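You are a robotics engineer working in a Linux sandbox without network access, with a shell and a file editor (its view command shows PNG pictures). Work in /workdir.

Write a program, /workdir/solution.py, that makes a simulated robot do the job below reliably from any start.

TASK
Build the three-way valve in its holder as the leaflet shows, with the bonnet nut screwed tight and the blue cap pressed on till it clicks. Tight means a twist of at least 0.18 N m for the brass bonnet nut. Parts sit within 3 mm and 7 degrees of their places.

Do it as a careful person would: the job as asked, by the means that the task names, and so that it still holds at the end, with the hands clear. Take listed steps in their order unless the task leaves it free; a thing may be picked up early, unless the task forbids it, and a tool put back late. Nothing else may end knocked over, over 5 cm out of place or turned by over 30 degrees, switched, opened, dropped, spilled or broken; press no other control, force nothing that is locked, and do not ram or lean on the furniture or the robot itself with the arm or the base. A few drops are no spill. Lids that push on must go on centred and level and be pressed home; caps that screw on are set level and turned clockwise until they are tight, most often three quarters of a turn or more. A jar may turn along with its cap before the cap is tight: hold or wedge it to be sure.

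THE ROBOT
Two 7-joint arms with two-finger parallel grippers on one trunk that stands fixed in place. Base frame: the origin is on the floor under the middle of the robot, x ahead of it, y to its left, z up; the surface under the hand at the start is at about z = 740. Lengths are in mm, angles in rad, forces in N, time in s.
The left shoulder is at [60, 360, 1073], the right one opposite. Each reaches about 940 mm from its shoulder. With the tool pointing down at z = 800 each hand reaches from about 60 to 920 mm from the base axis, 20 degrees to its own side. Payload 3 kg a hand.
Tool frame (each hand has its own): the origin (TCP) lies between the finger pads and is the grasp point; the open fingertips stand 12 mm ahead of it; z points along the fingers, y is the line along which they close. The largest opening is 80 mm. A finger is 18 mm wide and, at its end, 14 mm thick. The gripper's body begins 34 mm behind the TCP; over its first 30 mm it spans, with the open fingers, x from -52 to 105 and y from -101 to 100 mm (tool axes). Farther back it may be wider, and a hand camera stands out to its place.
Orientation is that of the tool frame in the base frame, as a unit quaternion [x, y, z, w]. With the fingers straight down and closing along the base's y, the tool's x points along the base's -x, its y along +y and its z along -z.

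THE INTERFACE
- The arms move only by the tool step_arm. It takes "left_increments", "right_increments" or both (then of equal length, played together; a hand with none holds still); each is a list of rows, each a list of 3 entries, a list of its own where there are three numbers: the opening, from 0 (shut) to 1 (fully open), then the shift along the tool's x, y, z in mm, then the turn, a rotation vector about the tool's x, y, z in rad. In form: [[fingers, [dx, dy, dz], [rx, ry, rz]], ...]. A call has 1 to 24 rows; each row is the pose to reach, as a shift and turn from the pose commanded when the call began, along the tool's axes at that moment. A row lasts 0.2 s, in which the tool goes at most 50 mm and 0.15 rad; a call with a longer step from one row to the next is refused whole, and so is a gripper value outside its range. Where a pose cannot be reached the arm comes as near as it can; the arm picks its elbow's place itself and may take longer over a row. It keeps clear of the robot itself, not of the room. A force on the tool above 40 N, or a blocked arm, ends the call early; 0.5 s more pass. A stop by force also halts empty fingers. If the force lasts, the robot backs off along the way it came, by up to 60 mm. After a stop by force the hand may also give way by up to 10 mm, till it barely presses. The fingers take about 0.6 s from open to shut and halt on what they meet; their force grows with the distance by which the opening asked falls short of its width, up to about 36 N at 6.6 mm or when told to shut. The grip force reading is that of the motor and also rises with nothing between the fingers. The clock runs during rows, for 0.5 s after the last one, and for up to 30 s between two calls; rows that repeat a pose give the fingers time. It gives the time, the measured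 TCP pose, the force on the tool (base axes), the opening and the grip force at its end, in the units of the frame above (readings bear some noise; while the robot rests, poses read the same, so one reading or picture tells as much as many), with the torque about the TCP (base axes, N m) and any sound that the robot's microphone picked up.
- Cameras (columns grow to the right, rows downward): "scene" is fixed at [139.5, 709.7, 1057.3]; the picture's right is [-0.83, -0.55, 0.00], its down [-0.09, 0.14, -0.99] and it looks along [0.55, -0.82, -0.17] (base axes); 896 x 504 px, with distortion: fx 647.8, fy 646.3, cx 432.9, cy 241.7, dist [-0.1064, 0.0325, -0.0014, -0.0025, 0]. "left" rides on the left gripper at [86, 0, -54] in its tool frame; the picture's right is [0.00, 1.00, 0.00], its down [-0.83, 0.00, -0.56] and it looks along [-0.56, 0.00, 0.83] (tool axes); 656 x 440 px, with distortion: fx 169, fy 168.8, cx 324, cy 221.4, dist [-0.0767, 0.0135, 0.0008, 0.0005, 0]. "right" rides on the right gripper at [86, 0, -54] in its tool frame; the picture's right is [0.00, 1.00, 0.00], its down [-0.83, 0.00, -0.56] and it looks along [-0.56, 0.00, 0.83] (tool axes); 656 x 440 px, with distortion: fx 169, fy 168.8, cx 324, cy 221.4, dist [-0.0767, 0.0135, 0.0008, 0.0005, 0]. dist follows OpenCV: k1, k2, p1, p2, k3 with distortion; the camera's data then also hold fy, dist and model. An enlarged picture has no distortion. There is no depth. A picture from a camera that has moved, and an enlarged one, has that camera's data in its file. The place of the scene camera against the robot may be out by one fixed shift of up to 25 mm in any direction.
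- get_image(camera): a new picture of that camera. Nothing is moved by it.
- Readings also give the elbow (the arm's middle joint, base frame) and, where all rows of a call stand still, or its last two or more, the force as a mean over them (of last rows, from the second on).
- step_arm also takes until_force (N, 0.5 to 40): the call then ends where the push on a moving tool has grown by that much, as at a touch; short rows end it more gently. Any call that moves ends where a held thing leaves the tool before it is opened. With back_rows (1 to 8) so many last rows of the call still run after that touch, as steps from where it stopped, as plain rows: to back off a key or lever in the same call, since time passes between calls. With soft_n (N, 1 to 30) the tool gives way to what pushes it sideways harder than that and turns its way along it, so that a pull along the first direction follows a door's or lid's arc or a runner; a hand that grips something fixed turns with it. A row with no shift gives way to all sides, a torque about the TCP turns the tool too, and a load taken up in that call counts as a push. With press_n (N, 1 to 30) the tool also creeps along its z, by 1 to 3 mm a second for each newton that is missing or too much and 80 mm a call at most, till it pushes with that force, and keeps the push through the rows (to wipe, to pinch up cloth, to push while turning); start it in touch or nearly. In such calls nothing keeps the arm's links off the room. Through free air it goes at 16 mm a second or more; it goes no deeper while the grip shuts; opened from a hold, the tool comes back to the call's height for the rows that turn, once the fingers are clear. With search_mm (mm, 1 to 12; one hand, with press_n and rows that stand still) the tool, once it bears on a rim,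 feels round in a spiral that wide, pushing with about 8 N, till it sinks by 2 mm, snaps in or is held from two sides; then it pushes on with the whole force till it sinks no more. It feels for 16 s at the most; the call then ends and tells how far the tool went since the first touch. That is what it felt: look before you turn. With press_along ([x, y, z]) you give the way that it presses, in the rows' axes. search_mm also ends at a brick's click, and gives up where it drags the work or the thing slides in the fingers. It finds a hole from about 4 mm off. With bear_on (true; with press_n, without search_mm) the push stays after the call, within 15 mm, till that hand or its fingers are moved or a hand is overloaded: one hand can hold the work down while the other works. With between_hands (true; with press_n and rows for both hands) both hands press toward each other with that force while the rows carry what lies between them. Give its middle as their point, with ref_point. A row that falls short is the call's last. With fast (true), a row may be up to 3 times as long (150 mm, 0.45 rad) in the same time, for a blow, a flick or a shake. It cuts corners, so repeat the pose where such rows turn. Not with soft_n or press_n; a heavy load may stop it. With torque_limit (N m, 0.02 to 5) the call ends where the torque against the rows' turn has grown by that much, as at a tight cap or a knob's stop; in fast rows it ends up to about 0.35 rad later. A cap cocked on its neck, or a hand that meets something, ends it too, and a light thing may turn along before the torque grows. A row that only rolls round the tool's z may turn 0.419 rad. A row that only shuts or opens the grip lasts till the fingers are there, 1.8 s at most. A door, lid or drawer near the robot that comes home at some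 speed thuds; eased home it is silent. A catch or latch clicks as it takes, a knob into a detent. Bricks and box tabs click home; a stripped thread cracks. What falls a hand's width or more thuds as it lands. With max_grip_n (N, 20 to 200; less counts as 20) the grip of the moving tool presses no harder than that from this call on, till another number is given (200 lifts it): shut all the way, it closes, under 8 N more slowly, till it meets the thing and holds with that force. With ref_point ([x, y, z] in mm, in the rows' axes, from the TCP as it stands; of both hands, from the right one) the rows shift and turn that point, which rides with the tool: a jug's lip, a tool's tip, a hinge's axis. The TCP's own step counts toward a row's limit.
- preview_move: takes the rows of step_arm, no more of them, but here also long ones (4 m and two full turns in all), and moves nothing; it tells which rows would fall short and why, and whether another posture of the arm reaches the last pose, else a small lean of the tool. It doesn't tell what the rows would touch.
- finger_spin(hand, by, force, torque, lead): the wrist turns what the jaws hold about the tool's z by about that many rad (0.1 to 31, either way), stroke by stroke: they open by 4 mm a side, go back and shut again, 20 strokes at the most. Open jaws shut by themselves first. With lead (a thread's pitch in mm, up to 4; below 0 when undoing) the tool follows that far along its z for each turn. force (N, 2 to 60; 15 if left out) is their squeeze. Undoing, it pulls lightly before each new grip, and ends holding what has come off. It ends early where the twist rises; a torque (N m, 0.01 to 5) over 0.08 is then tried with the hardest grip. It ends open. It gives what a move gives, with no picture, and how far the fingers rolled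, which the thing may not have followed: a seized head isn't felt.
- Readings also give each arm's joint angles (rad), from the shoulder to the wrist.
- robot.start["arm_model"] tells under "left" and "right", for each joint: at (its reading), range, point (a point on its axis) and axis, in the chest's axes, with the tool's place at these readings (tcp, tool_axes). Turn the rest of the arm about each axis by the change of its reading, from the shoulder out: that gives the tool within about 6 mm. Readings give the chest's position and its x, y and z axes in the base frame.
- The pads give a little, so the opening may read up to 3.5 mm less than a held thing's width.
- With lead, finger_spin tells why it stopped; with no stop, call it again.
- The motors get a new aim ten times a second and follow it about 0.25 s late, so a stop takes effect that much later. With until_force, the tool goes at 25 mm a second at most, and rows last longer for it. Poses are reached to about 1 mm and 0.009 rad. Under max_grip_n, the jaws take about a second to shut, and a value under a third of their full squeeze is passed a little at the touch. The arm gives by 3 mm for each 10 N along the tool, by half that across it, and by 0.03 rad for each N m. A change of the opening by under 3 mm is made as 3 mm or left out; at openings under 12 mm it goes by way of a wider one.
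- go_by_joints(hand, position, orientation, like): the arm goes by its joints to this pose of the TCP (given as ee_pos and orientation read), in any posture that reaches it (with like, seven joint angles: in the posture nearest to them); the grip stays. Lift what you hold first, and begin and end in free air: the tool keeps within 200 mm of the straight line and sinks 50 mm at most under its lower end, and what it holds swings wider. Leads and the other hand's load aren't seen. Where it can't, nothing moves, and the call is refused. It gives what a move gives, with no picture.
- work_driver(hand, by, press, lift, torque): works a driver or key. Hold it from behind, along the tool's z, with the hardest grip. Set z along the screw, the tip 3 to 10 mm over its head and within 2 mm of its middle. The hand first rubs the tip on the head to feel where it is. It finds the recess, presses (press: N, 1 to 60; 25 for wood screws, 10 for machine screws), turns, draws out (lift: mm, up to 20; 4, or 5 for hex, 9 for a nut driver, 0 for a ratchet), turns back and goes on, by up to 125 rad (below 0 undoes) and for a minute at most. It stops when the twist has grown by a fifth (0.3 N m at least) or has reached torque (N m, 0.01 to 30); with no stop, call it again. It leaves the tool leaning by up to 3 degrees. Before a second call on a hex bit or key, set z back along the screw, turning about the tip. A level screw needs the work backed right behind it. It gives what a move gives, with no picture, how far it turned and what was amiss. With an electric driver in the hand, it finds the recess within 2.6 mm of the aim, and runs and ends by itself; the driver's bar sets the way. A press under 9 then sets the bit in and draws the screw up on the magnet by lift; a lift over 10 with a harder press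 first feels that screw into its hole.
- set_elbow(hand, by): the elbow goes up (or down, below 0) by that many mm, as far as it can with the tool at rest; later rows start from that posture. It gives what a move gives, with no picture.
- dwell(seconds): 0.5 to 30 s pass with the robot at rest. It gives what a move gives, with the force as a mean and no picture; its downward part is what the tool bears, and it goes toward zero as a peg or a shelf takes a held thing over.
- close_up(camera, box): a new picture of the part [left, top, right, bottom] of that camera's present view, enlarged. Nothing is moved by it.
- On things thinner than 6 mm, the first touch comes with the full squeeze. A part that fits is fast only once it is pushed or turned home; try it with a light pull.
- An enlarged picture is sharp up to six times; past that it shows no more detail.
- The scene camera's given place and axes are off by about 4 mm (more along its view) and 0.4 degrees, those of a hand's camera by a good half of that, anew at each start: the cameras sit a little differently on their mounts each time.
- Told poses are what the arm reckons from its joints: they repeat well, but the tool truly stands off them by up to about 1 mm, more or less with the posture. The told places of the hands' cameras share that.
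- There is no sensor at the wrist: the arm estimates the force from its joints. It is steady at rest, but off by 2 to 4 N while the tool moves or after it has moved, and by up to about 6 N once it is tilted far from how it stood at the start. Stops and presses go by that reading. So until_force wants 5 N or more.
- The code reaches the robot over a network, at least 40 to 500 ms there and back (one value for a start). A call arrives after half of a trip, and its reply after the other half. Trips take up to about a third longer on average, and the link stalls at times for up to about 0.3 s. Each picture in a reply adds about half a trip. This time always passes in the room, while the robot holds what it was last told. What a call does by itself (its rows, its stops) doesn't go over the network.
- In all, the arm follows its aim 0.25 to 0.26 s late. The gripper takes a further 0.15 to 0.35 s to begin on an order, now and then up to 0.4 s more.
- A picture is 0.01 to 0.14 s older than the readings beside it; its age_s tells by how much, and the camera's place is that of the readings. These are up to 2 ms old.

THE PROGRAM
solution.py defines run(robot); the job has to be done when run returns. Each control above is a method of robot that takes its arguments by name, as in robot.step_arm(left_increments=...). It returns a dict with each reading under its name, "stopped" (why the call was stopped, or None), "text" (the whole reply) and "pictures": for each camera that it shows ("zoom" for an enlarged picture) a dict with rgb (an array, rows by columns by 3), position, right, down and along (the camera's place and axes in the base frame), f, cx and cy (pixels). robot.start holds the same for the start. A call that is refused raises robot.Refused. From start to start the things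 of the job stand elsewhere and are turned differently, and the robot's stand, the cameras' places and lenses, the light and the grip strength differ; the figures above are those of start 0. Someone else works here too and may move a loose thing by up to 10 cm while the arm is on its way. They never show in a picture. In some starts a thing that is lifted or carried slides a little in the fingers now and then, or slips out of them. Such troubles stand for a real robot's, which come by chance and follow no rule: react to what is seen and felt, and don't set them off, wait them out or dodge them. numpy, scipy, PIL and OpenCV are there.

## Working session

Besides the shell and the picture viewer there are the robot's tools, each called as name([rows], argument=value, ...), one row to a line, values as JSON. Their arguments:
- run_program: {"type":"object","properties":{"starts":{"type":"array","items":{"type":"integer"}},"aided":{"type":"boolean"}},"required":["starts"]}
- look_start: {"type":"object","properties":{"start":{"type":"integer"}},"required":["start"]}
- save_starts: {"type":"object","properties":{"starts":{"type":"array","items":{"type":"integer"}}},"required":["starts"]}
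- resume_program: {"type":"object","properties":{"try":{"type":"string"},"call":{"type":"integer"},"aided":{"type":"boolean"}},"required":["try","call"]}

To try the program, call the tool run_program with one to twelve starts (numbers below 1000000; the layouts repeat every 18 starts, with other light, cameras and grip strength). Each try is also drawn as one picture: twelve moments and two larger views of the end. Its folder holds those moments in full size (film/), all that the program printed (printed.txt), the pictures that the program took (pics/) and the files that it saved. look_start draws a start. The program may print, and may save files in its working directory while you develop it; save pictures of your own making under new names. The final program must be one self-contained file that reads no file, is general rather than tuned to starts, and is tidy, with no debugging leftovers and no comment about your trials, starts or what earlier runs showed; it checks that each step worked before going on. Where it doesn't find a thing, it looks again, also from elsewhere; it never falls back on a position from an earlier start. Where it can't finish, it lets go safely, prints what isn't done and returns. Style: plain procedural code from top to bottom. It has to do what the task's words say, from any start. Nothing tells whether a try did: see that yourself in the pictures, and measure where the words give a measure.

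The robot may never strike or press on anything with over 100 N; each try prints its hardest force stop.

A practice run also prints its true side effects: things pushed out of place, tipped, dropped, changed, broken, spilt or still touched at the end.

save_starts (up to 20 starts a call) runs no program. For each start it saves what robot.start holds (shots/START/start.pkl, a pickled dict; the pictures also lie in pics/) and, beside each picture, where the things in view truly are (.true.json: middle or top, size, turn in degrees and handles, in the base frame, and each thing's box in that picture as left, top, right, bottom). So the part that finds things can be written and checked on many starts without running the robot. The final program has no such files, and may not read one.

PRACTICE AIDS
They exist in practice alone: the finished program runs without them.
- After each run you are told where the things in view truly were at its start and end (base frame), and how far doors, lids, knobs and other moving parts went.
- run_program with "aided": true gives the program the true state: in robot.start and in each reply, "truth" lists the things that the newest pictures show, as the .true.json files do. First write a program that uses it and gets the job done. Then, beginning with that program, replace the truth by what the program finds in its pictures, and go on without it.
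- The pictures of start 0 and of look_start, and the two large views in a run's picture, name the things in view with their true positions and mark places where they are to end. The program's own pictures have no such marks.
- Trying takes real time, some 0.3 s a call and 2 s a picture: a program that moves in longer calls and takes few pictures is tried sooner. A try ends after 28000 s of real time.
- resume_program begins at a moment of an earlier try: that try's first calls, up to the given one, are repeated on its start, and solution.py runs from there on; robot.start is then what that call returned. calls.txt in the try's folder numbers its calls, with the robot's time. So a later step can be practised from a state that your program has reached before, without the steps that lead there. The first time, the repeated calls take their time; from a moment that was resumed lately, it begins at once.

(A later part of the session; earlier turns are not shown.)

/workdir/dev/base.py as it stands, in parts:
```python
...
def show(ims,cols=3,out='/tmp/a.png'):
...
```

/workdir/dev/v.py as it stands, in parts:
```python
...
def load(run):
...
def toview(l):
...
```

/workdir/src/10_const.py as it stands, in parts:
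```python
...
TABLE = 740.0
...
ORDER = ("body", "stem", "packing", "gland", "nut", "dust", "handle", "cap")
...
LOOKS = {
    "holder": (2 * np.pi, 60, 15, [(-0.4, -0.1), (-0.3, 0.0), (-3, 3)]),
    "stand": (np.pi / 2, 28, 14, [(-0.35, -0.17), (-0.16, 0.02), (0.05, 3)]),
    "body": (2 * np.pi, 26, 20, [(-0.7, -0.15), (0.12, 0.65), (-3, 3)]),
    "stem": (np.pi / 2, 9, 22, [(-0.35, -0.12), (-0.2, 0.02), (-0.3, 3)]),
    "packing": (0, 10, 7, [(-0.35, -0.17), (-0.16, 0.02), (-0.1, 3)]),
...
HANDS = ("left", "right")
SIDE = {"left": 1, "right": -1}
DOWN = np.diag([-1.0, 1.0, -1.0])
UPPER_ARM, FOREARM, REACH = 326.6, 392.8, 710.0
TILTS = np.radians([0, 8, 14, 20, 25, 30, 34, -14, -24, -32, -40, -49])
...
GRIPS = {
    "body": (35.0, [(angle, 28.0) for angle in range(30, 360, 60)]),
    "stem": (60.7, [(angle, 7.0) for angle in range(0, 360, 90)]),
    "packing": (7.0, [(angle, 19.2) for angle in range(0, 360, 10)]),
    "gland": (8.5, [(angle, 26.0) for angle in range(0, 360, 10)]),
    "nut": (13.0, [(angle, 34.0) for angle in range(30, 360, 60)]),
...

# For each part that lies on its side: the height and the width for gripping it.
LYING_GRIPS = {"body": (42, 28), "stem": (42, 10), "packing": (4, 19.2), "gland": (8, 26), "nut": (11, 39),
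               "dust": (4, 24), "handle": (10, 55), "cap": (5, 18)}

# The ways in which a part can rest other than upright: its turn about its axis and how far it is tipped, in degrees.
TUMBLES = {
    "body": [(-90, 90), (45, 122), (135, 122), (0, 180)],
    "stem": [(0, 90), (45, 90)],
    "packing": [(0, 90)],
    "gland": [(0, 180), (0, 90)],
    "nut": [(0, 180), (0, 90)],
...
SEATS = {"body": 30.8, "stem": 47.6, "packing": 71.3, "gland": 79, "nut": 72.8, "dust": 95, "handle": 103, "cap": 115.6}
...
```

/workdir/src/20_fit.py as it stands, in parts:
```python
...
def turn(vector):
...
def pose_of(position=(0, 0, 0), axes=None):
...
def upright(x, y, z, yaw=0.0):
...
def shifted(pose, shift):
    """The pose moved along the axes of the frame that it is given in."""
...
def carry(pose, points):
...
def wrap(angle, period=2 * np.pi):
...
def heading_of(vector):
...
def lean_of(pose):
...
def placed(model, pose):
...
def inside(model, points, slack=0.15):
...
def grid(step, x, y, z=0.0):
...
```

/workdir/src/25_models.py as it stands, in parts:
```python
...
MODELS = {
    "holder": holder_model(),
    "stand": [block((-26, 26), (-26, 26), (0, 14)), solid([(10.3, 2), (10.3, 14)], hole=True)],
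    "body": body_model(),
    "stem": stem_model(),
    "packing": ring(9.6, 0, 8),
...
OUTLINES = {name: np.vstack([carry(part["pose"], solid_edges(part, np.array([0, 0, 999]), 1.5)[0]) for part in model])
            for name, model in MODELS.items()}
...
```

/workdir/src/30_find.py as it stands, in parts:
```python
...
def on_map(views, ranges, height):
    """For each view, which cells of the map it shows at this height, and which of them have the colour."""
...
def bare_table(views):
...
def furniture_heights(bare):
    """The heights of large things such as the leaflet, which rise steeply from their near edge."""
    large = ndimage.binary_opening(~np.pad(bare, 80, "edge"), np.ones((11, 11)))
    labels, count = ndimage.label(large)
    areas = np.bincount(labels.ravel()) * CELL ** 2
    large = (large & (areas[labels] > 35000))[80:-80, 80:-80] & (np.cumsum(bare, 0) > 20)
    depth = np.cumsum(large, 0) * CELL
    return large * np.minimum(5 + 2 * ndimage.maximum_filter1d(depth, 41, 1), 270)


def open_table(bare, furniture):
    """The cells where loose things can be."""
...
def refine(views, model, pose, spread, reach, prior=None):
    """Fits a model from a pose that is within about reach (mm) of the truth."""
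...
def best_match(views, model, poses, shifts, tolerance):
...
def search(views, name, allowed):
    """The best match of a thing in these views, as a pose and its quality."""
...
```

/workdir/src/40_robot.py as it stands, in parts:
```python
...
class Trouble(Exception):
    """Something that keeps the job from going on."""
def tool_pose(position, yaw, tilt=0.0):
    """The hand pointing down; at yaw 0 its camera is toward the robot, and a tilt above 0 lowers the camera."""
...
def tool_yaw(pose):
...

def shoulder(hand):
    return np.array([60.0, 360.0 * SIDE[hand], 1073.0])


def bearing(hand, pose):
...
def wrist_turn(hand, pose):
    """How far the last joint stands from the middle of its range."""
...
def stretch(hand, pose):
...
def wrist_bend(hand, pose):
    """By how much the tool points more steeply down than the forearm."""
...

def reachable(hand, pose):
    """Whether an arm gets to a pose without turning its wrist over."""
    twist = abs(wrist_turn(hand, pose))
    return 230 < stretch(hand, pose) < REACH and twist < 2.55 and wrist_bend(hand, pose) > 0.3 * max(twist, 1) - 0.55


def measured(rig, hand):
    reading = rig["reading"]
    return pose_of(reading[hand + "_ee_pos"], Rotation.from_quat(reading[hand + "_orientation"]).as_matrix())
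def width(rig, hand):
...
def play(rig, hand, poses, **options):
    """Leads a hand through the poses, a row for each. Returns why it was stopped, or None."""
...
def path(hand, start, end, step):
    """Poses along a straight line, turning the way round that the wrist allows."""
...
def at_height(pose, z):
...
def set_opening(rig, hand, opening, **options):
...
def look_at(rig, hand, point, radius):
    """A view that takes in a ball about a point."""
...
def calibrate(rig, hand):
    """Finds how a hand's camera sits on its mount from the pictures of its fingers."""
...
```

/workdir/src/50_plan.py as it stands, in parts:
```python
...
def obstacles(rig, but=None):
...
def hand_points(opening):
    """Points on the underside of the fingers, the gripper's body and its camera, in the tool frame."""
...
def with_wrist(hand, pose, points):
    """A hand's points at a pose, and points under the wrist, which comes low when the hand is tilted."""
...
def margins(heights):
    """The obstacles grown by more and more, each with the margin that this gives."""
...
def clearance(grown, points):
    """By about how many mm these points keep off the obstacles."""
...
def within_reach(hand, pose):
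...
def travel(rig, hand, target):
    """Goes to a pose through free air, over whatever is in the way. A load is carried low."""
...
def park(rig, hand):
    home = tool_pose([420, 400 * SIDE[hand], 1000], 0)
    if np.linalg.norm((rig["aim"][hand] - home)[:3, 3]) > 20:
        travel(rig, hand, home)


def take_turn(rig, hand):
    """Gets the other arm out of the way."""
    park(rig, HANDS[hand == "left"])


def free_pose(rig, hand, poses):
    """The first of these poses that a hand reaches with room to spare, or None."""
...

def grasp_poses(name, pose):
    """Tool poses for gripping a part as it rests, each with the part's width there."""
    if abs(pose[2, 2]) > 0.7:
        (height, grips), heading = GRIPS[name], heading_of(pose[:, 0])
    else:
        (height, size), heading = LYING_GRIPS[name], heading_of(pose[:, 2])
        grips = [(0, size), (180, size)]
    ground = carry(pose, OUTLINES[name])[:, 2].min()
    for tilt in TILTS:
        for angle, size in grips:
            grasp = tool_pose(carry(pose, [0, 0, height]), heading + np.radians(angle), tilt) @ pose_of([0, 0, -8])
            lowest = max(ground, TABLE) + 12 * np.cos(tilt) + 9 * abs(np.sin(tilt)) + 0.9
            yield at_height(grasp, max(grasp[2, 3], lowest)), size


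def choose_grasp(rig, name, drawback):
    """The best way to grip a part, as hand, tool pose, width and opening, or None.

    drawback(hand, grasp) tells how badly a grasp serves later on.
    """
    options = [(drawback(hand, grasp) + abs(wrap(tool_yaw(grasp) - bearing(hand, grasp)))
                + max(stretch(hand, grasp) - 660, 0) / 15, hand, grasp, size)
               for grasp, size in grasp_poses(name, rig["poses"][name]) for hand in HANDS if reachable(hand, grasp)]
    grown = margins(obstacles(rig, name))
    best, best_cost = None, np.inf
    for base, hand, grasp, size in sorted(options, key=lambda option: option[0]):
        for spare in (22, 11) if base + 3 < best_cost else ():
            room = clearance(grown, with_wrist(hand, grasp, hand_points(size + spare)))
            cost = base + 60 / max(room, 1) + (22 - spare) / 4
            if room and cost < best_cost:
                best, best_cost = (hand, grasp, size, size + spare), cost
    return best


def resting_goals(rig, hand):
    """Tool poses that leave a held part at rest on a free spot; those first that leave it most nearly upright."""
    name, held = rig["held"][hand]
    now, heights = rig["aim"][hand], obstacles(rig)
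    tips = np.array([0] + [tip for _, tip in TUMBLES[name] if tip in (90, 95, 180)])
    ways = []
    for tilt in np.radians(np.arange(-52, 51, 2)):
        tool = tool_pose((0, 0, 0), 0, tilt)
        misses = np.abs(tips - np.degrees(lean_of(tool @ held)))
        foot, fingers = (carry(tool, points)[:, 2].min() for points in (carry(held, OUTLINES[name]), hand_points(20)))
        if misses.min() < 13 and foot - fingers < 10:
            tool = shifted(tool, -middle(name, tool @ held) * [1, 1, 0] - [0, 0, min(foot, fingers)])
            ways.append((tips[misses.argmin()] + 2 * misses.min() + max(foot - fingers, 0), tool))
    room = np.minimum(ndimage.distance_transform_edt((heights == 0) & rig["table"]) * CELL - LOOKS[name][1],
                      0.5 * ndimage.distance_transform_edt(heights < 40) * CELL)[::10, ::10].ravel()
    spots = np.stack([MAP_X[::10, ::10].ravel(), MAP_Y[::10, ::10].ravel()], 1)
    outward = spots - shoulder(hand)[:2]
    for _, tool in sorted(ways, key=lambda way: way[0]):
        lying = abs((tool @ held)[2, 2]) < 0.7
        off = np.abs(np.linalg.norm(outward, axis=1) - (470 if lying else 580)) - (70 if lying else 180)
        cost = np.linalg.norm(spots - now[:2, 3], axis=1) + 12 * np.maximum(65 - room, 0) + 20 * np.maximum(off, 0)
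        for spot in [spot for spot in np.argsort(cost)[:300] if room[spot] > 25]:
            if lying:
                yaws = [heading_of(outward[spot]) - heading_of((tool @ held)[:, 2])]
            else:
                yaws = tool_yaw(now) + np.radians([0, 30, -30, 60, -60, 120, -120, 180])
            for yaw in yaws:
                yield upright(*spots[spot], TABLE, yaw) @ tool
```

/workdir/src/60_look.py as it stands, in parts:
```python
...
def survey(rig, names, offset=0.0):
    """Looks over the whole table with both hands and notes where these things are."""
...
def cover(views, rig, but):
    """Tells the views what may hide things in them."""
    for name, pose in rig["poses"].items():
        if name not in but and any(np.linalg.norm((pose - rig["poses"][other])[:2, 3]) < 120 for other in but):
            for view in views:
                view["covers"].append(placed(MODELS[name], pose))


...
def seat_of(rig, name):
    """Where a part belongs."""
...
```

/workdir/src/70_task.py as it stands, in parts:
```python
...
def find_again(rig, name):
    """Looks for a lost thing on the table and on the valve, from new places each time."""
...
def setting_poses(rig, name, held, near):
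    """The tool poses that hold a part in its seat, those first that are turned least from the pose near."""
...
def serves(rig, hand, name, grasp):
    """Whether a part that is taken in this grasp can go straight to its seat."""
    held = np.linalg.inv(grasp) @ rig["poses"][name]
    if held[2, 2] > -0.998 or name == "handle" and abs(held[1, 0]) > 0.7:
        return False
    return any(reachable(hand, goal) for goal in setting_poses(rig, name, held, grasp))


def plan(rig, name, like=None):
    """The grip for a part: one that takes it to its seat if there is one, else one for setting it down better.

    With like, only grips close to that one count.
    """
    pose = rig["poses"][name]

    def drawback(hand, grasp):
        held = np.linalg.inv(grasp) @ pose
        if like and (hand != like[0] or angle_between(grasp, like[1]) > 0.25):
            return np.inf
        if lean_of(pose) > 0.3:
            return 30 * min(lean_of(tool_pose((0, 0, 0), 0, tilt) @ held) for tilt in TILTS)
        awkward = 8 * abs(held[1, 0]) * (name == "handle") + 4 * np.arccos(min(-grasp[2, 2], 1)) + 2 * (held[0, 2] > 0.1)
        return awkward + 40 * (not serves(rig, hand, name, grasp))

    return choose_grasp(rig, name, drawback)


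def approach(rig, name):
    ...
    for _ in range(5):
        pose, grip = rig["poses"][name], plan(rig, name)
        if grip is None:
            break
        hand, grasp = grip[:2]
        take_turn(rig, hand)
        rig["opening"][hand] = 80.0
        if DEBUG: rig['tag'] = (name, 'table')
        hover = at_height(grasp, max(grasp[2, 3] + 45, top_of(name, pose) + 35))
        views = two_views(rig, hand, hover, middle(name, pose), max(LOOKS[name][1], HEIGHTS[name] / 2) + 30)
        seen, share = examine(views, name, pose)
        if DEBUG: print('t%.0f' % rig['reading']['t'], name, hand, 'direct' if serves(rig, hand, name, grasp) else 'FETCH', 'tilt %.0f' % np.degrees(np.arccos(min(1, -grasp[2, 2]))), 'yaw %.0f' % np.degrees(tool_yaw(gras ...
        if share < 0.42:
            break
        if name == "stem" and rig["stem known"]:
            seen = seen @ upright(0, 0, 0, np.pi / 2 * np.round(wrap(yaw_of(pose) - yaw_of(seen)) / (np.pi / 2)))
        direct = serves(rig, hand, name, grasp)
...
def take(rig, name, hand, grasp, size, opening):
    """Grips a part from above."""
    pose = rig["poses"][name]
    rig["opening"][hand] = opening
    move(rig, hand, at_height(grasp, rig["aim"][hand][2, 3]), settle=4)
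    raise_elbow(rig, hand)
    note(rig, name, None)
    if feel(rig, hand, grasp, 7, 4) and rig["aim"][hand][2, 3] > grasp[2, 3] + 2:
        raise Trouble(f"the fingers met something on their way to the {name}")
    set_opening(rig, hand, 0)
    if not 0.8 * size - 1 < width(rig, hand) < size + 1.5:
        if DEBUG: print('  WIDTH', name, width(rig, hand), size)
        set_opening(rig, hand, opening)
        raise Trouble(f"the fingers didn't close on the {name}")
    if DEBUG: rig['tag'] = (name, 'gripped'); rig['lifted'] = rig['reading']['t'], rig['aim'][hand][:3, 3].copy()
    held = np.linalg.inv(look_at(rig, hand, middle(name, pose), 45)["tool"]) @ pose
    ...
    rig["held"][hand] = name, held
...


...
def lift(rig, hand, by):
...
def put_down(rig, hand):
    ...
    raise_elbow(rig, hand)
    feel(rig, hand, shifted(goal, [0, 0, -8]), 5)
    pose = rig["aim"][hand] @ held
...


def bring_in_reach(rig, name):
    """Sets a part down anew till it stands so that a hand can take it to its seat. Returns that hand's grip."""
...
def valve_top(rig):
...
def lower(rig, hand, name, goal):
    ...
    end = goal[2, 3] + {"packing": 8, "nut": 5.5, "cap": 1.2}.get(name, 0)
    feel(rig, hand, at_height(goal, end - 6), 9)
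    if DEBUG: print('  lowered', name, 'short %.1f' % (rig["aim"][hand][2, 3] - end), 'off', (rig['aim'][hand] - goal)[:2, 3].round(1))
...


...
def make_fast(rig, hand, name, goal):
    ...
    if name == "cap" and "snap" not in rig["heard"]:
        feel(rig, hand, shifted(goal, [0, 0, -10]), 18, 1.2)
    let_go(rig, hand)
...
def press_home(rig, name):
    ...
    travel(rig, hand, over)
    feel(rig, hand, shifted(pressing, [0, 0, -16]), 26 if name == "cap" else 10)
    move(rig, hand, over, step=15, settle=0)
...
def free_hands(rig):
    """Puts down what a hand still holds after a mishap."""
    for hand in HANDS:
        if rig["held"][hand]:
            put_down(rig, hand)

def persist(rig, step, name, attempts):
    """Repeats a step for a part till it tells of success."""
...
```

```bash
cd /workdir; cat > dev/ed.py <<'E'
def sub(p,a,b):
    p='/workdir/src/'+p;s=open(p).read();assert s.count(a)==1,(p,a,s.count(a));open(p,'w').write(s.replace(a,b))
def fn(p,name,new):
    import re
    p='/workdir/src/'+p;s=open(p).read()
    m=re.search(r'^def %s\(.*?(?=^\S|\Z)'%name,s,re.S|re.M)
    a=m.start();rest=s[s.index('\n',a):]
    m2=re.search(r'\n\n\n(?=\S)|\Z',rest);b=s.index('\n',a)+m2.start()
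    tail=s[b:] if s[b:].strip() else '\n'
    open(p,'w').write(s[:a]+new.strip('\n')+tail if new.strip() else s[:a]+tail.lstrip('\n'))
E
cd dev; python3 - <<'E'
from ed import *
sub('10_const.py','''"body": [(-90, 90), (45, 122), (135, 122), (0, 180)],''','''"body": [(-90, 90), (45, 122), (135, 122), (90, 133), (0, 133), (180, 133), (0, 180)],''')
sub('10_const.py','''# For each part that lies on its side: the height and the width for gripping it.
LYING_GRIPS = {"body": (42, 28), "stem": (42, 10), "packing": (4, 19.2), "gland": (8, 26), "nut": (11, 39),
               "dust": (4, 24), "handle": (10, 55), "cap": (5, 18)}
''','''# For each part that has fallen over: the bars that can be gripped across, each as a point, its axis and its width.
BARS = {
    "body": [((0, 0, 42), 2, 28), ((0, -30, 12), 1, 23.6)],
    "stem": [((0, 0, 42), 2, 10)],
    "packing": [((0, 0, 4), 2, 19.2)],
    "gland": [((0, 0, 8), 2, 26)],
    "nut": [((0, 0, 11), 2, 39)],
    "dust": [((0, 0, 4), 2, 24)],
    "handle": [((0, 0, 10), 2, 55)],
    "cap": [((0, 0, 5), 2, 18)],
}
''')
sub('10_const.py','''SIDE = {"left": 1, "right": -1}
''','''SIDE = {"left": 1, "right": -1}
PARKING = {"left": (380, 430, 1000), "right": (380, -410, 1000)}
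''')
fn('50_plan.py','grasp_poses','''
def grasp_poses(name, pose):
    """Tool poses for gripping a part as it rests, each with the part's width there."""
    grips = [(point, heading_of(pose[:, axis]) + angle, size) for point, axis, size in BARS[name]
             for angle in (0, np.pi) if abs(pose[2, axis]) < 0.8 and pose[2, 2] < 0.8]
    if abs(pose[2, 2]) >= 0.8:
        height, turns = GRIPS[name]
        grips += [((0, 0, height), heading_of(pose[:, 0]) + np.radians(angle), size) for angle, size in turns]
    ground = max(carry(pose, OUTLINES[name])[:, 2].min(), TABLE)
    for tilt in TILTS:
        for point, yaw, size in grips:
            grasp = tool_pose(carry(pose, point), yaw, tilt) @ pose_of([0, 0, -8])
            lowest = ground + 12 * np.cos(tilt) + 9 * abs(np.sin(tilt)) + 0.9
            yield at_height(grasp, max(grasp[2, 3], lowest)), size


def drawn_back(pose, by=30):
    return pose @ pose_of([0, 0, -by])


def fouls(name, pose, grasp, opening):
    """Whether the open hand would meet a part on its way to a grasp."""
    points = np.vstack([carry(drawn_back(grasp, by), hand_points(opening)) for by in range(0, 31, 6)])
    return inside(placed(MODELS[name], pose), points, -2.0).any()
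''')
fn('50_plan.py','choose_grasp','''
def choose_grasp(rig, name, drawback):
    """The best way to grip a part, as hand, tool pose, width and opening, or None.

    drawback(hand, grasp) tells how badly a grasp serves later on.
    """
    pose = rig["poses"][name]
    options = [(drawback(hand, grasp) + abs(wrap(tool_yaw(grasp) - bearing(hand, grasp)))
                + max(stretch(hand, grasp) - 660, 0) / 15, hand, grasp, size)
               for grasp, size in grasp_poses(name, pose) for hand in HANDS
               if reachable(hand, grasp) and reachable(hand, drawn_back(grasp))]
    grown = margins(obstacles(rig, name))
    best, best_cost = None, np.inf
    for base, hand, grasp, size in sorted(options, key=lambda option: option[0]):
        for spare in (22, 11) if base + 3 < best_cost else ():
            room = clearance(grown, with_wrist(hand, grasp, hand_points(size + spare)))
            cost = base + 60 / max(room, 1) + (22 - spare) / 4
            if room and cost < best_cost and not fouls(name, pose, grasp, size + spare):
                best, best_cost = (hand, grasp, size, size + spare), cost
    return best
''')
sub('50_plan.py','''    tips = np.array([0] + [tip for _, tip in TUMBLES[name] if tip in (90, 95, 180)])
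''','')
sub('50_plan.py','''        misses = np.abs(tips - np.degrees(lean_of(tool @ held)))
''','''        lean = np.degrees(lean_of(tool @ held))
''')
sub('50_plan.py','''        if misses.min() < 13 and foot - fingers < 10:
''','''        if foot - fingers < 10:
''')
sub('50_plan.py','''ways.append((tips[misses.argmin()] + 2 * misses.min() + max(foot - fingers, 0), tool))''','''ways.append((lean + 1.2 * abs(wrap(lean, 90)) + max(foot - fingers, 0), tool))''')
sub('50_plan.py','''    home = tool_pose([420, 400 * SIDE[hand], 1000], 0)
''','''    home = tool_pose(PARKING[hand], 0)
''')
sub('50_plan.py','''    park(rig, HANDS[hand == "left"])''','''    park(rig, other(hand))''')
sub('40_robot.py','''def shoulder(hand):''','''def other(hand):
    return "right" if hand == "left" else "left"


def shoulder(hand):''')
sub('60_look.py','''rig["poses"][other])[:2, 3]) < 120 for other in but):''','''rig["poses"][seen])[:2, 3]) < 120 for seen in but):''')
fn('40_robot.py','reachable','''
def reachable(hand, pose):
    """Whether an arm gets to a pose without turning its wrist over or coming near the other, parked one."""
    twist = abs(wrist_turn(hand, pose))
    apart = np.linalg.norm((carry(pose, [0, 0, -100]) - PARKING[other(hand)])[:2])
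    return (230 < stretch(hand, pose) < REACH and apart > 300
            and twist < 2.55 and wrist_bend(hand, pose) > 0.3 * max(twist, 1) - 0.55)
''')
fn('40_robot.py','move','''
def route(rig, hand, stations, step):
    poses = [rig["aim"][hand]]
    for station in stations:
        poses += path(hand, poses[-1], station, step) if not np.allclose(station, poses[-1]) else []
    return poses[1:] or poses


def move(rig, hand, *stations, step=35.0, settle=3):
    """Moves a hand through free air by way of these poses."""
    poses = route(rig, hand, stations, step)
    stopped = play(rig, hand, poses + poses[-1:] * settle)
    if stopped:
        raise Trouble(f"the {hand} arm was stopped on its way ({stopped})")
''')
fn('40_robot.py','feel','''
def feel(rig, hand, *stations, force, step=2.0):
    """Moves a hand slowly by way of these poses till it touches something. Tells whether it did."""
    return play(rig, hand, route(rig, hand, stations, step), until_force=force) is not None
''')
sub('30_find.py','''    return large * np.minimum(5 + 2 * ndimage.maximum_filter1d(depth, 41, 1), 270)''','''    heights = large * np.minimum(5 + 2 * ndimage.maximum_filter1d(depth, 41, 1), 270)
    return np.where(bare.sum(0) < 20, 270, heights)''')
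sub('30_find.py','''    """The heights of large things such as the leaflet, which rise steeply from their near edge."""''','''    """The heights of large things: the leaflet rises steeply from its near edge, and a wall may end the table."""''')
sub('60_look.py','''    for hand in HANDS:
        for x, z in ((750, 1030), (480, 1000)):
''','''    for hand in sorted(HANDS, key=lambda hand: -np.linalg.norm(rig["aim"][hand][:3, 3] - PARKING[hand])):
        take_turn(rig, hand)
        for x, z in ((750, 1030), (480, 1000)):
''')
t='70_task.py'
sub(t,'''hover = at_height(grasp, max(grasp[2, 3] + 45''','''hover = at_height(drawn_back(grasp), max(grasp[2, 3] + 45''')
sub(t,'''    move(rig, hand, at_height(grasp, rig["aim"][hand][2, 3]), settle=4)''','''    move(rig, hand, at_height(drawn_back(grasp), rig["aim"][hand][2, 3]), settle=4)''')
sub(t,'''if feel(rig, hand, grasp, 7, 4) and''','''if feel(rig, hand, drawn_back(grasp), grasp, force=7, step=4) and''')
sub(t,'''shifted(goal, [0, 0, -8]), 5)''','''shifted(goal, [0, 0, -8]), force=5)''')
sub(t,'''at_height(goal, end - 6), 9)''','''at_height(goal, end - 6), force=9)''')
sub(t,'''shifted(goal, [0, 0, -10]), 18, 1.2)''','''shifted(goal, [0, 0, -10]), force=18, step=1.2)''')
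sub(t,'''shifted(pressing, [0, 0, -16]), 26 if''','''shifted(pressing, [0, 0, -16]), force=26 if''')
E
cd ..; cat > dev/x_over.py <<'E'
RNG = np.random.default_rng()
NAMES = {"green-marked valve body": "body", "steel valve stem": "stem", "white packing ring": "packing", "black steel gland": "gland", "yellow dust ring": "dust", "red wing handle": "handle", "brass bonnet nut": "nut", "blue stem cap": "cap"}
def truths(rig):
    truth = {}
    for cam in ('scene', 'left', 'right'):
        T = rig['robot'].get_image(camera=cam)['truth']
        for t in T['things'] if isinstance(T, dict) else T:
            if t['name'] in NAMES: truth[NAMES[t['name']]] = t
    return truth
def toss(rig, name):
    find_again(rig, name)
    grip = bring_in_reach(rig, name); hand = grip[0]
    take(rig, name, *grip); lift(rig, hand, 28)
    goal = [g for g in setting_poses(rig, name, rig["held"][hand][1], rig["aim"][hand]) if reachable(hand, g)][0]
    hover = shifted(goal, [0, 0, valve_top(rig) + 24 - seat_of(rig, name)[2, 3]])
    a = RNG.uniform(0, 6.3); off = RNG.uniform(0, 70) * np.array([np.cos(a), np.sin(a), 0])
    travel(rig, hand, within_reach(hand, shifted(hover, off)))
    rig["held"][hand] = None
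    set_opening(rig, hand, width(rig, hand) + 15)
    rig['robot'].dwell(seconds=1.5)
    rig['tag'] = (name, 'fallen')
    H = rig['poses']['holder']
    for yaw in (0, 2.0, -2.0):
        stand = free_pose(rig, hand, [tool_pose(H[:3, 3] + turn([0, 0, yaw]) @ [0, 0, 175], yaw + d) for d in (0, .4, -.4, .8, -.8)])
        if stand is not None:
            travel(rig, hand, stand); look_at(rig, hand, H[:3, 3] + [0, 0, 35], 95)
    t = truths(rig).get(name)
    rig['aim'].setdefault('truth', {})[name] = t
    print('NOTE', name, 'off', (H[:3, :3].T @ off)[:2].round(), '->', t and (carry(np.linalg.inv(H), t['centre']).round(), t['tilt']))
    return True
def build(rig):
    for hand in HANDS:
        travel(rig, hand, tool_pose([480, 210 * SIDE[hand], 1000], 0))
        calibrate(rig, hand)
    survey(rig, list(LOOKS))
    for name in ORDER[:2]:
        assert persist(rig, install, name, 9)
        rig["built"].append(name)
    for name in RNG.permutation(ORDER[2:]):
        persist(rig, toss, str(name), 2)
E
dev/mk.sh dev/x_over.py
```

```text
(no output)
```

run_program(starts=[2,6,11,13], aided=true)

```text
start 2: the program ran to its end; ended at 508 s after 263 calls; force stops 0; side effects: none; picture: runs/026_start2/film.png
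truly, at the start (base frame, mm): green-marked valve body middle [447.0, 78.0, 765.0], turned -9.0 degrees; steel valve stem middle [656.0, 248.0, 778.0], turned -96.0 degrees; white packing ring middle [713.0, 95.0, 744.0], turned 50.0 degrees; black steel gland middle [744.0, 238.0, 746.0], turned 11.0 degrees; yellow dust ring middle [642.0, -104.0, 744.0], turned -165.0 degrees; red wing handle middle [521.0, -218.0, 748.0], turned -68.0 degrees; brass bonnet nut middle [329.0, -198.0, 751.0], turned -16.0 degrees; blue stem cap middle [405.0, -384.0, 746.0], turned -117.0 degrees; plug stand middle [600.0, 200.0, 747.0], turned -90.0 degrees
truly, at the end (base frame, mm): green-marked valve body middle [538.0, -81.0, 795.0], turned -90.0 degrees; steel valve stem middle [550.0, -81.0, 825.0], turned -91.0 degrees; white packing ring middle [776.0, -314.0, 744.0], turned -114.0 degrees; black steel gland middle [550.0, -81.0, 823.0], turned 18.0 degrees; yellow dust ring middle [648.0, -123.0, 744.0], turned 10.0 degrees; red wing handle middle [779.0, -218.0, 748.0], turned 98.0 degrees; brass bonnet nut middle [488.0, -318.0, 757.0], turned -112.0 degrees; blue stem cap middle [551.0, -81.0, 862.0], turned -36.0 degrees; plug stand middle [600.0, 200.0, 747.0], turned -90.0 degrees
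                                                                                                                                                                                                                                                                                                                                                                                                                                                                                                                                                                                                                                                                                                                                                                                                                                                                                                                                                                                                                                                                                                                                                                                                                                                                                                                                                                                                                                                                                                                                                                                                                                                                                                                                                                                                                                                                                                                                                                                                                                                                                                                                                                                                                                                                                                                                                                                                                                                                                                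                                                                                                  =

start 6: the program ran to its end; ended at 542 s after 300 calls; force stops 0; side effects: pv handle on the floor; picture: runs/026_start6/film.png
truly, at the start (base frame, mm): green-marked valve body middle [414.0, 184.0, 765.0], turned -85.0 degrees; steel valve stem middle [679.0, 116.0, 778.0], turned -101.0 degrees; white packing ring middle [766.0, 139.0, 744.0], turned -162.0 degrees; black steel gland middle [557.0, 315.0, 746.0], turned 131.0 degrees; yellow dust ring middle [471.0, 29.0, 744.0], turned -68.0 degrees; red wing handle middle [666.0, -154.0, 748.0], turned 74.0 degrees; brass bonnet nut middle [589.0, -214.0, 751.0], turned 93.0 degrees; blue stem cap middle [596.0, -270.0, 746.0], turned 108.0 degrees; plug stand middle [600.0, 200.0, 747.0], turned -90.0 degrees; leaflet middle [900.0, -203.0, 873.0], turned -106.0 degrees
truly, at the end (base frame, mm): green-marked valve body middle [538.0, -81.0, 795.0], turned -90.0 degrees; steel valve stem middle [549.0, -81.0, 825.0], turned -89.0 degrees; white packing ring middle [462.0, -85.0, 744.0], turned -161.0 degrees; black steel gland middle [609.0, 361.0, 746.0], turned -29.0 degrees; yellow dust ring middle [554.0, -144.0, 756.0], turned 61.0 degrees; brass bonnet nut middle [546.0, 187.0, 751.0], turned -121.0 degrees; blue stem cap middle [523.0, -106.0, 790.0], turned 119.0 degrees; plug stand middle [600.0, 200.0, 747.0], turned -90.0 degrees
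                                                                                                                                                                                                                                                                                                                                                                                                                                                                                                                                                                                                                                                                                                                                                                                                                                                                                                                                                                                                                                                                                                                                                                                                                                                                                                                                                                                                                                                                                                                                                                                                                                                                                                                                                                                                                                                                                                                                                                                                                                                                                                                                                                                                                                                                                                                                                                                                                                                                                                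                                                                                                  =

start 11: the program ran to its end; ended at 483 s after 259 calls; force stops 0; side effects: none; picture: runs/026_start11/film.png
truly, at the start (base frame, mm): green-marked valve body middle [730.0, 168.0, 765.0], turned -22.0 degrees; steel valve stem middle [528.0, 138.0, 778.0], turned 20.0 degrees; white packing ring middle [424.0, 37.0, 744.0], turned 121.0 degrees; black steel gland middle [693.0, -35.0, 746.0], turned 146.0 degrees; yellow dust ring middle [744.0, 24.0, 744.0], turned 169.0 degrees; red wing handle middle [629.0, -183.0, 748.0], turned -64.0 degrees; brass bonnet nut middle [462.0, -313.0, 751.0], turned 124.0 degrees; blue stem cap middle [430.0, -93.0, 746.0], turned -163.0 degrees; plug stand middle [600.0, 250.0, 747.0], turned -90.0 degrees
truly, at the end (base frame, mm): green-marked valve body middle [538.0, -31.0, 795.0], turned -91.0 degrees; steel valve stem middle [550.0, -31.0, 825.0], turned -91.0 degrees; white packing ring middle [753.0, -75.0, 744.0], turned 9.0 degrees; black steel gland middle [536.0, 66.0, 746.0], turned -130.0 degrees; yellow dust ring middle [433.0, 172.0, 744.0], turned -176.0 degrees; red wing handle middle [385.0, 108.0, 748.0], turned -105.0 degrees; blue stem cap middle [666.0, 2.0, 746.0], turned -129.0 degrees; plug stand middle [600.0, 250.0, 747.0], turned -90.0 degrees
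                                                                                                                                                                                                                                                                                                                                                                                                                                                                                                                                                                                                                                                                                                                                                                                                                                                                                                                                                                                                                                                                                                                                                                                                                                                                                                                                                                                                                                                                                                                                                                                                                                                                                                                                                                                                                                                                                                                                                                                                                                                                                                                                                                                                                                                                                                                                                                                                                                                                                                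                                                                                                  =

start 13: the program ran to its end; ended at 476 s after 234 calls; force stops 0; side effects: pv seal is still touched; picture: runs/026_start13/film.png
truly, at the start (base frame, mm): green-marked valve body middle [746.0, 132.0, 765.0], turned 37.0 degrees; steel valve stem middle [477.0, 121.0, 778.0], turned -48.0 degrees; white packing ring middle [444.0, -52.0, 744.0], turned -101.0 degrees; black steel gland middle [478.0, 326.0, 746.0], turned 116.0 degrees; yellow dust ring middle [625.0, -297.0, 744.0], turned 126.0 degrees; red wing handle middle [465.0, -150.0, 748.0], turned 166.0 degrees; brass bonnet nut middle [749.0, 19.0, 751.0], turned 7.0 degrees; blue stem cap middle [743.0, -61.0, 746.0], turned 126.0 degrees; plug stand middle [650.0, 250.0, 747.0], turned -90.0 degrees
truly, at the end (base frame, mm): green-marked valve body middle [588.0, -31.0, 795.0], turned -90.0 degrees; steel valve stem middle [600.0, -31.0, 825.0], turned -92.0 degrees; white packing ring middle [91.0, 129.0, 56.0], turned 93.0 degrees; black steel gland middle [585.0, 76.0, 746.0], turned -96.0 degrees; yellow dust ring middle [745.0, -688.0, 748.0], turned 90.0 degrees; red wing handle middle [600.0, -31.0, 850.0], turned -91.0 degrees; brass bonnet nut middle [820.0, 195.0, 751.0], turned -64.0 degrees; blue stem cap middle [20.0, -167.0, 52.0], turned 99.0 degrees; plug stand middle [650.0, 250.0, 747.0], turned -90.0 degrees
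                                                                                                                                                                                                                                                                                                                                                                                                                                                                                                                                                                                                                                                                                                                                                                                                                                                                                                                                                                                                                                                                                                                                                                                                                                                                                                                                                                                                                                                                                                                                                                                                                                                                                                                                                                                                                                                                                                                                                                                                                                                                                                                                                                                                                                                                                                                                                                                                                                                                                                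                                                                                                  =
```

```bash
cd /workdir; for s in 2 6 11 13; do echo == $s; grep -E "NOTE|Mishap|SLIP|Error" runs/026_start$s/printed.txt | sed 's/array//' | cut -c1-130; done
```

```text
== 2
  SLIP body after 1.5 s moved [ 0.  0. 28.]
Mishap: the body has slipped out of the hand.
NOTE packing off [8. 8.] -> (([233., 226.,   5.]), 180)
NOTE handle off [10. 20.] -> (([137., 229.,   9.]), 0)
NOTE nut off [ 10. -11.] -> (([237., -62.,  18.]), 90)
NOTE gland off [ 2. -1.] -> (([ 0., -0., 84.]), 0)
NOTE cap off [-1. -2.] -> (([  0.,   1., 123.]), 0)
NOTE dust off [16. 15.] -> (([42., 98.,  5.]), 180)
== 6
NOTE cap off [ 26. -25.] -> (([ 25., -26.,  51.]), 0)
NOTE handle off [-15. -18.] -> (([-162., -158., -728.]), 90)
  SLIP gland after 1.7 s moved [ 1. -7. 28.]
Mishap: the gland has slipped out of the hand.
Mishap: the gland can't be seen or got at where it was thought to be.
NOTE nut off [-58.   7.] -> (([-268.,   -3.,   12.]), 180)
NOTE dust off [57.  6.] -> (([63.,  5., 17.]), 180)
  SLIP packing after 3.3 s moved [-143. -108.   47.]
Mishap: the packing has slipped out of the hand.
NOTE packing off [  7. -49.] -> (([  4., -87.,   5.]), 0)
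== 11
NOTE cap off [-1. 13.] -> (([-31., 115.,   6.]), 0)
Mishap: the handle can't be seen or got at where it was thought to be.
NOTE handle off [-39. -18.] -> (([-137., -166.,    8.]), 180)
NOTE dust off [-12.  -4.] -> (([-195., -117.,    4.]), 180)
NOTE packing off [2. 8.] -> (([ 46., 202.,   4.]), 180)
NOTE nut off [-25.  -8.] -> (([-382., -233.,   17.]), 90)
NOTE gland off [-5. -1.] -> (([-95., -15.,   6.]), 180)
== 13
NOTE cap off [-3. -9.] -> (([ 134., -580., -687.]), 180)
NOTE gland off [-21.  -2.] -> (([-107.,  -14.,    7.]), 180)
NOTE packing off [ -4. -32.] -> (([-162., -508., -683.]), 58)
NOTE nut off [-30.  14.] -> (([-226.,  221.,   12.]), 180)
NOTE handle off [ 0. -0.] -> (([ -0.,   1., 111.]), 1)
NOTE dust off [-10.  13.] -> (([657., 144.,   9.]), 90)
```

```bash
cd /workdir/dev; cat > f1.py <<'E'
from v import *
import base
out={}
for s in sys.argv[1:]:
    D=load(s);L=D['views']
    for k,n in enumerate(ORDER):
        ids=[i for i,l in enumerate(L) if l['tag']==(n,'after')][:2]
        if len(ids)<2: continue
        P=L[min(ids[-1]+1,len(L)-1)]['poses']
        if n not in P: P=D['rig']['poses']
        V=[toview(L[i]) for i in ids]
        for m,built in ((n,ORDER[:k]),(ORDER[k+1] if k<7 else None,ORDER[:k+1])):
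            if m is None: continue
            rig={'poses':{},'heights':{},'built':list(built)}
            for x in ('holder',)+tuple(built): rig['poses'][x]=P[x]
            seat=seat_of(rig,m);rig['poses'][m]=seat
            VV=[dict(v,covers=list(v['covers'])) for v in V];cover(VV,rig,[m])
            turns=np.radians(np.arange(-30,31,10) if m in ('nut','handle') else [0]);fits=[]
            for rise in np.arange(0,126-SEATS[m] if m not in ('body','stem') else 36,6.0) if m!=n else [0]:
                st=best_match(VV,MODELS[m],[seat@upright(0,0,rise,a) for a in turns],grid(.7,1.5,1.5,3),.6)
                fits.append(refine(VV,MODELS[m],st,[.6,.6,2,.02,.02,.1*bool(LOOKS[m][0])],1.5))
            p,q=max(fits,key=lambda f:f[1])
            out.setdefault((m,m==n),[]).append('%.2f@%.0f'%(q,p[2,3]-seat[2,3]))
for k in sorted(out,key=lambda k:(ORDER.index(k[0]),k[1])): print(k,' '.join(out[k]))
E
export OMP_NUM_THREADS=1 OPENBLAS_NUM_THREADS=1; (python3 f1.py 023_start19 023_start20 023_start21 020_start0 > /tmp/o1 &  python3 f1.py 023_start22 023_start23 023_start24 020_start9 > /tmp/o2; wait); paste /tmp/o1 <(cut -d')' -f2 /tmp/o2)
python3 - <<'E'
from v import *
ims=[]
for s in ('026_start13','026_start6','023_start21'):
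    L=load(s)['views'];V=[toview(l) for l in L[6:22]]
    bare=bare_table(V);F=furniture_heights(bare);T=open_table(bare,F)
    shown=sum(a for a,b in on_map(V,[(-9,9)]*3,0))
    im=np.dstack([np.minimum(F,255),bare*120+T*100,np.minimum(shown*50,255)]).astype(np.uint8)[::-1,::-1];ims.append(np.ascontiguousarray(im))
show(ims,3)
E
```

```text
('body', True) 0.74@0 0.74@0 0.77@0 0.69@0	 0.65@1 0.77@0 0.73@0 0.71@0
('stem', False) 0.30@23 0.28@10 0.33@27 0.27@29	 0.26@28 0.32@16 0.35@15 0.36@3
('stem', True) 0.78@1 0.78@1 0.79@0 0.68@1	 0.67@1 0.80@1 0.78@1 0.76@1
('packing', False) 0.54@-3 0.57@-3 0.45@-4 0.46@3	 0.50@3 0.59@7 0.53@-3 0.46@9
('packing', True) 0.80@-0 0.76@0 0.74@0 0.81@-1	 0.77@-0 0.79@0 0.78@0 0.74@0
('gland', False) 0.40@-2 0.51@-1 0.50@2 0.43@-3	 0.51@3 0.46@-4 0.49@2 0.48@2
('gland', True) 0.80@-0 0.82@0 0.84@0 0.80@0	 0.79@0 0.75@0 0.83@0 0.74@0
('nut', False) 0.30@3 0.34@14 0.29@-3 0.37@8	 0.35@-3 0.36@8 0.34@9 0.32@9
('nut', True) 0.90@0 0.90@1 0.89@1 0.86@1	 0.89@0 0.88@1 0.89@0 0.92@1
('dust', False) 0.28@-3 0.21@-3 0.22@12 0.21@1	 0.24@-2 0.23@12 0.22@11 0.25@-2
('dust', True) 0.77@0 0.71@0 0.78@-0 0.73@0	 0.66@-0 0.80@0 0.79@0 0.73@1
('handle', False) 0.20@-1 0.28@-1 0.32@-2 0.30@0	 0.31@-1 0.32@-1 0.36@-1 0.33@-1
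('handle', True) 0.72@-0 0.71@-0 0.71@1 0.74@0	 0.75@0 0.78@0 0.78@0 0.68@0
('cap', False) 0.29@8 0.39@8 0.26@-2 0.36@8	 0.37@8 0.33@8 0.45@7 0.38@8
('cap', True) 0.94@1 0.90@1 0.94@1 0.87@0	 0.90@1 0.88@1 0.93@1 0.94@1
```

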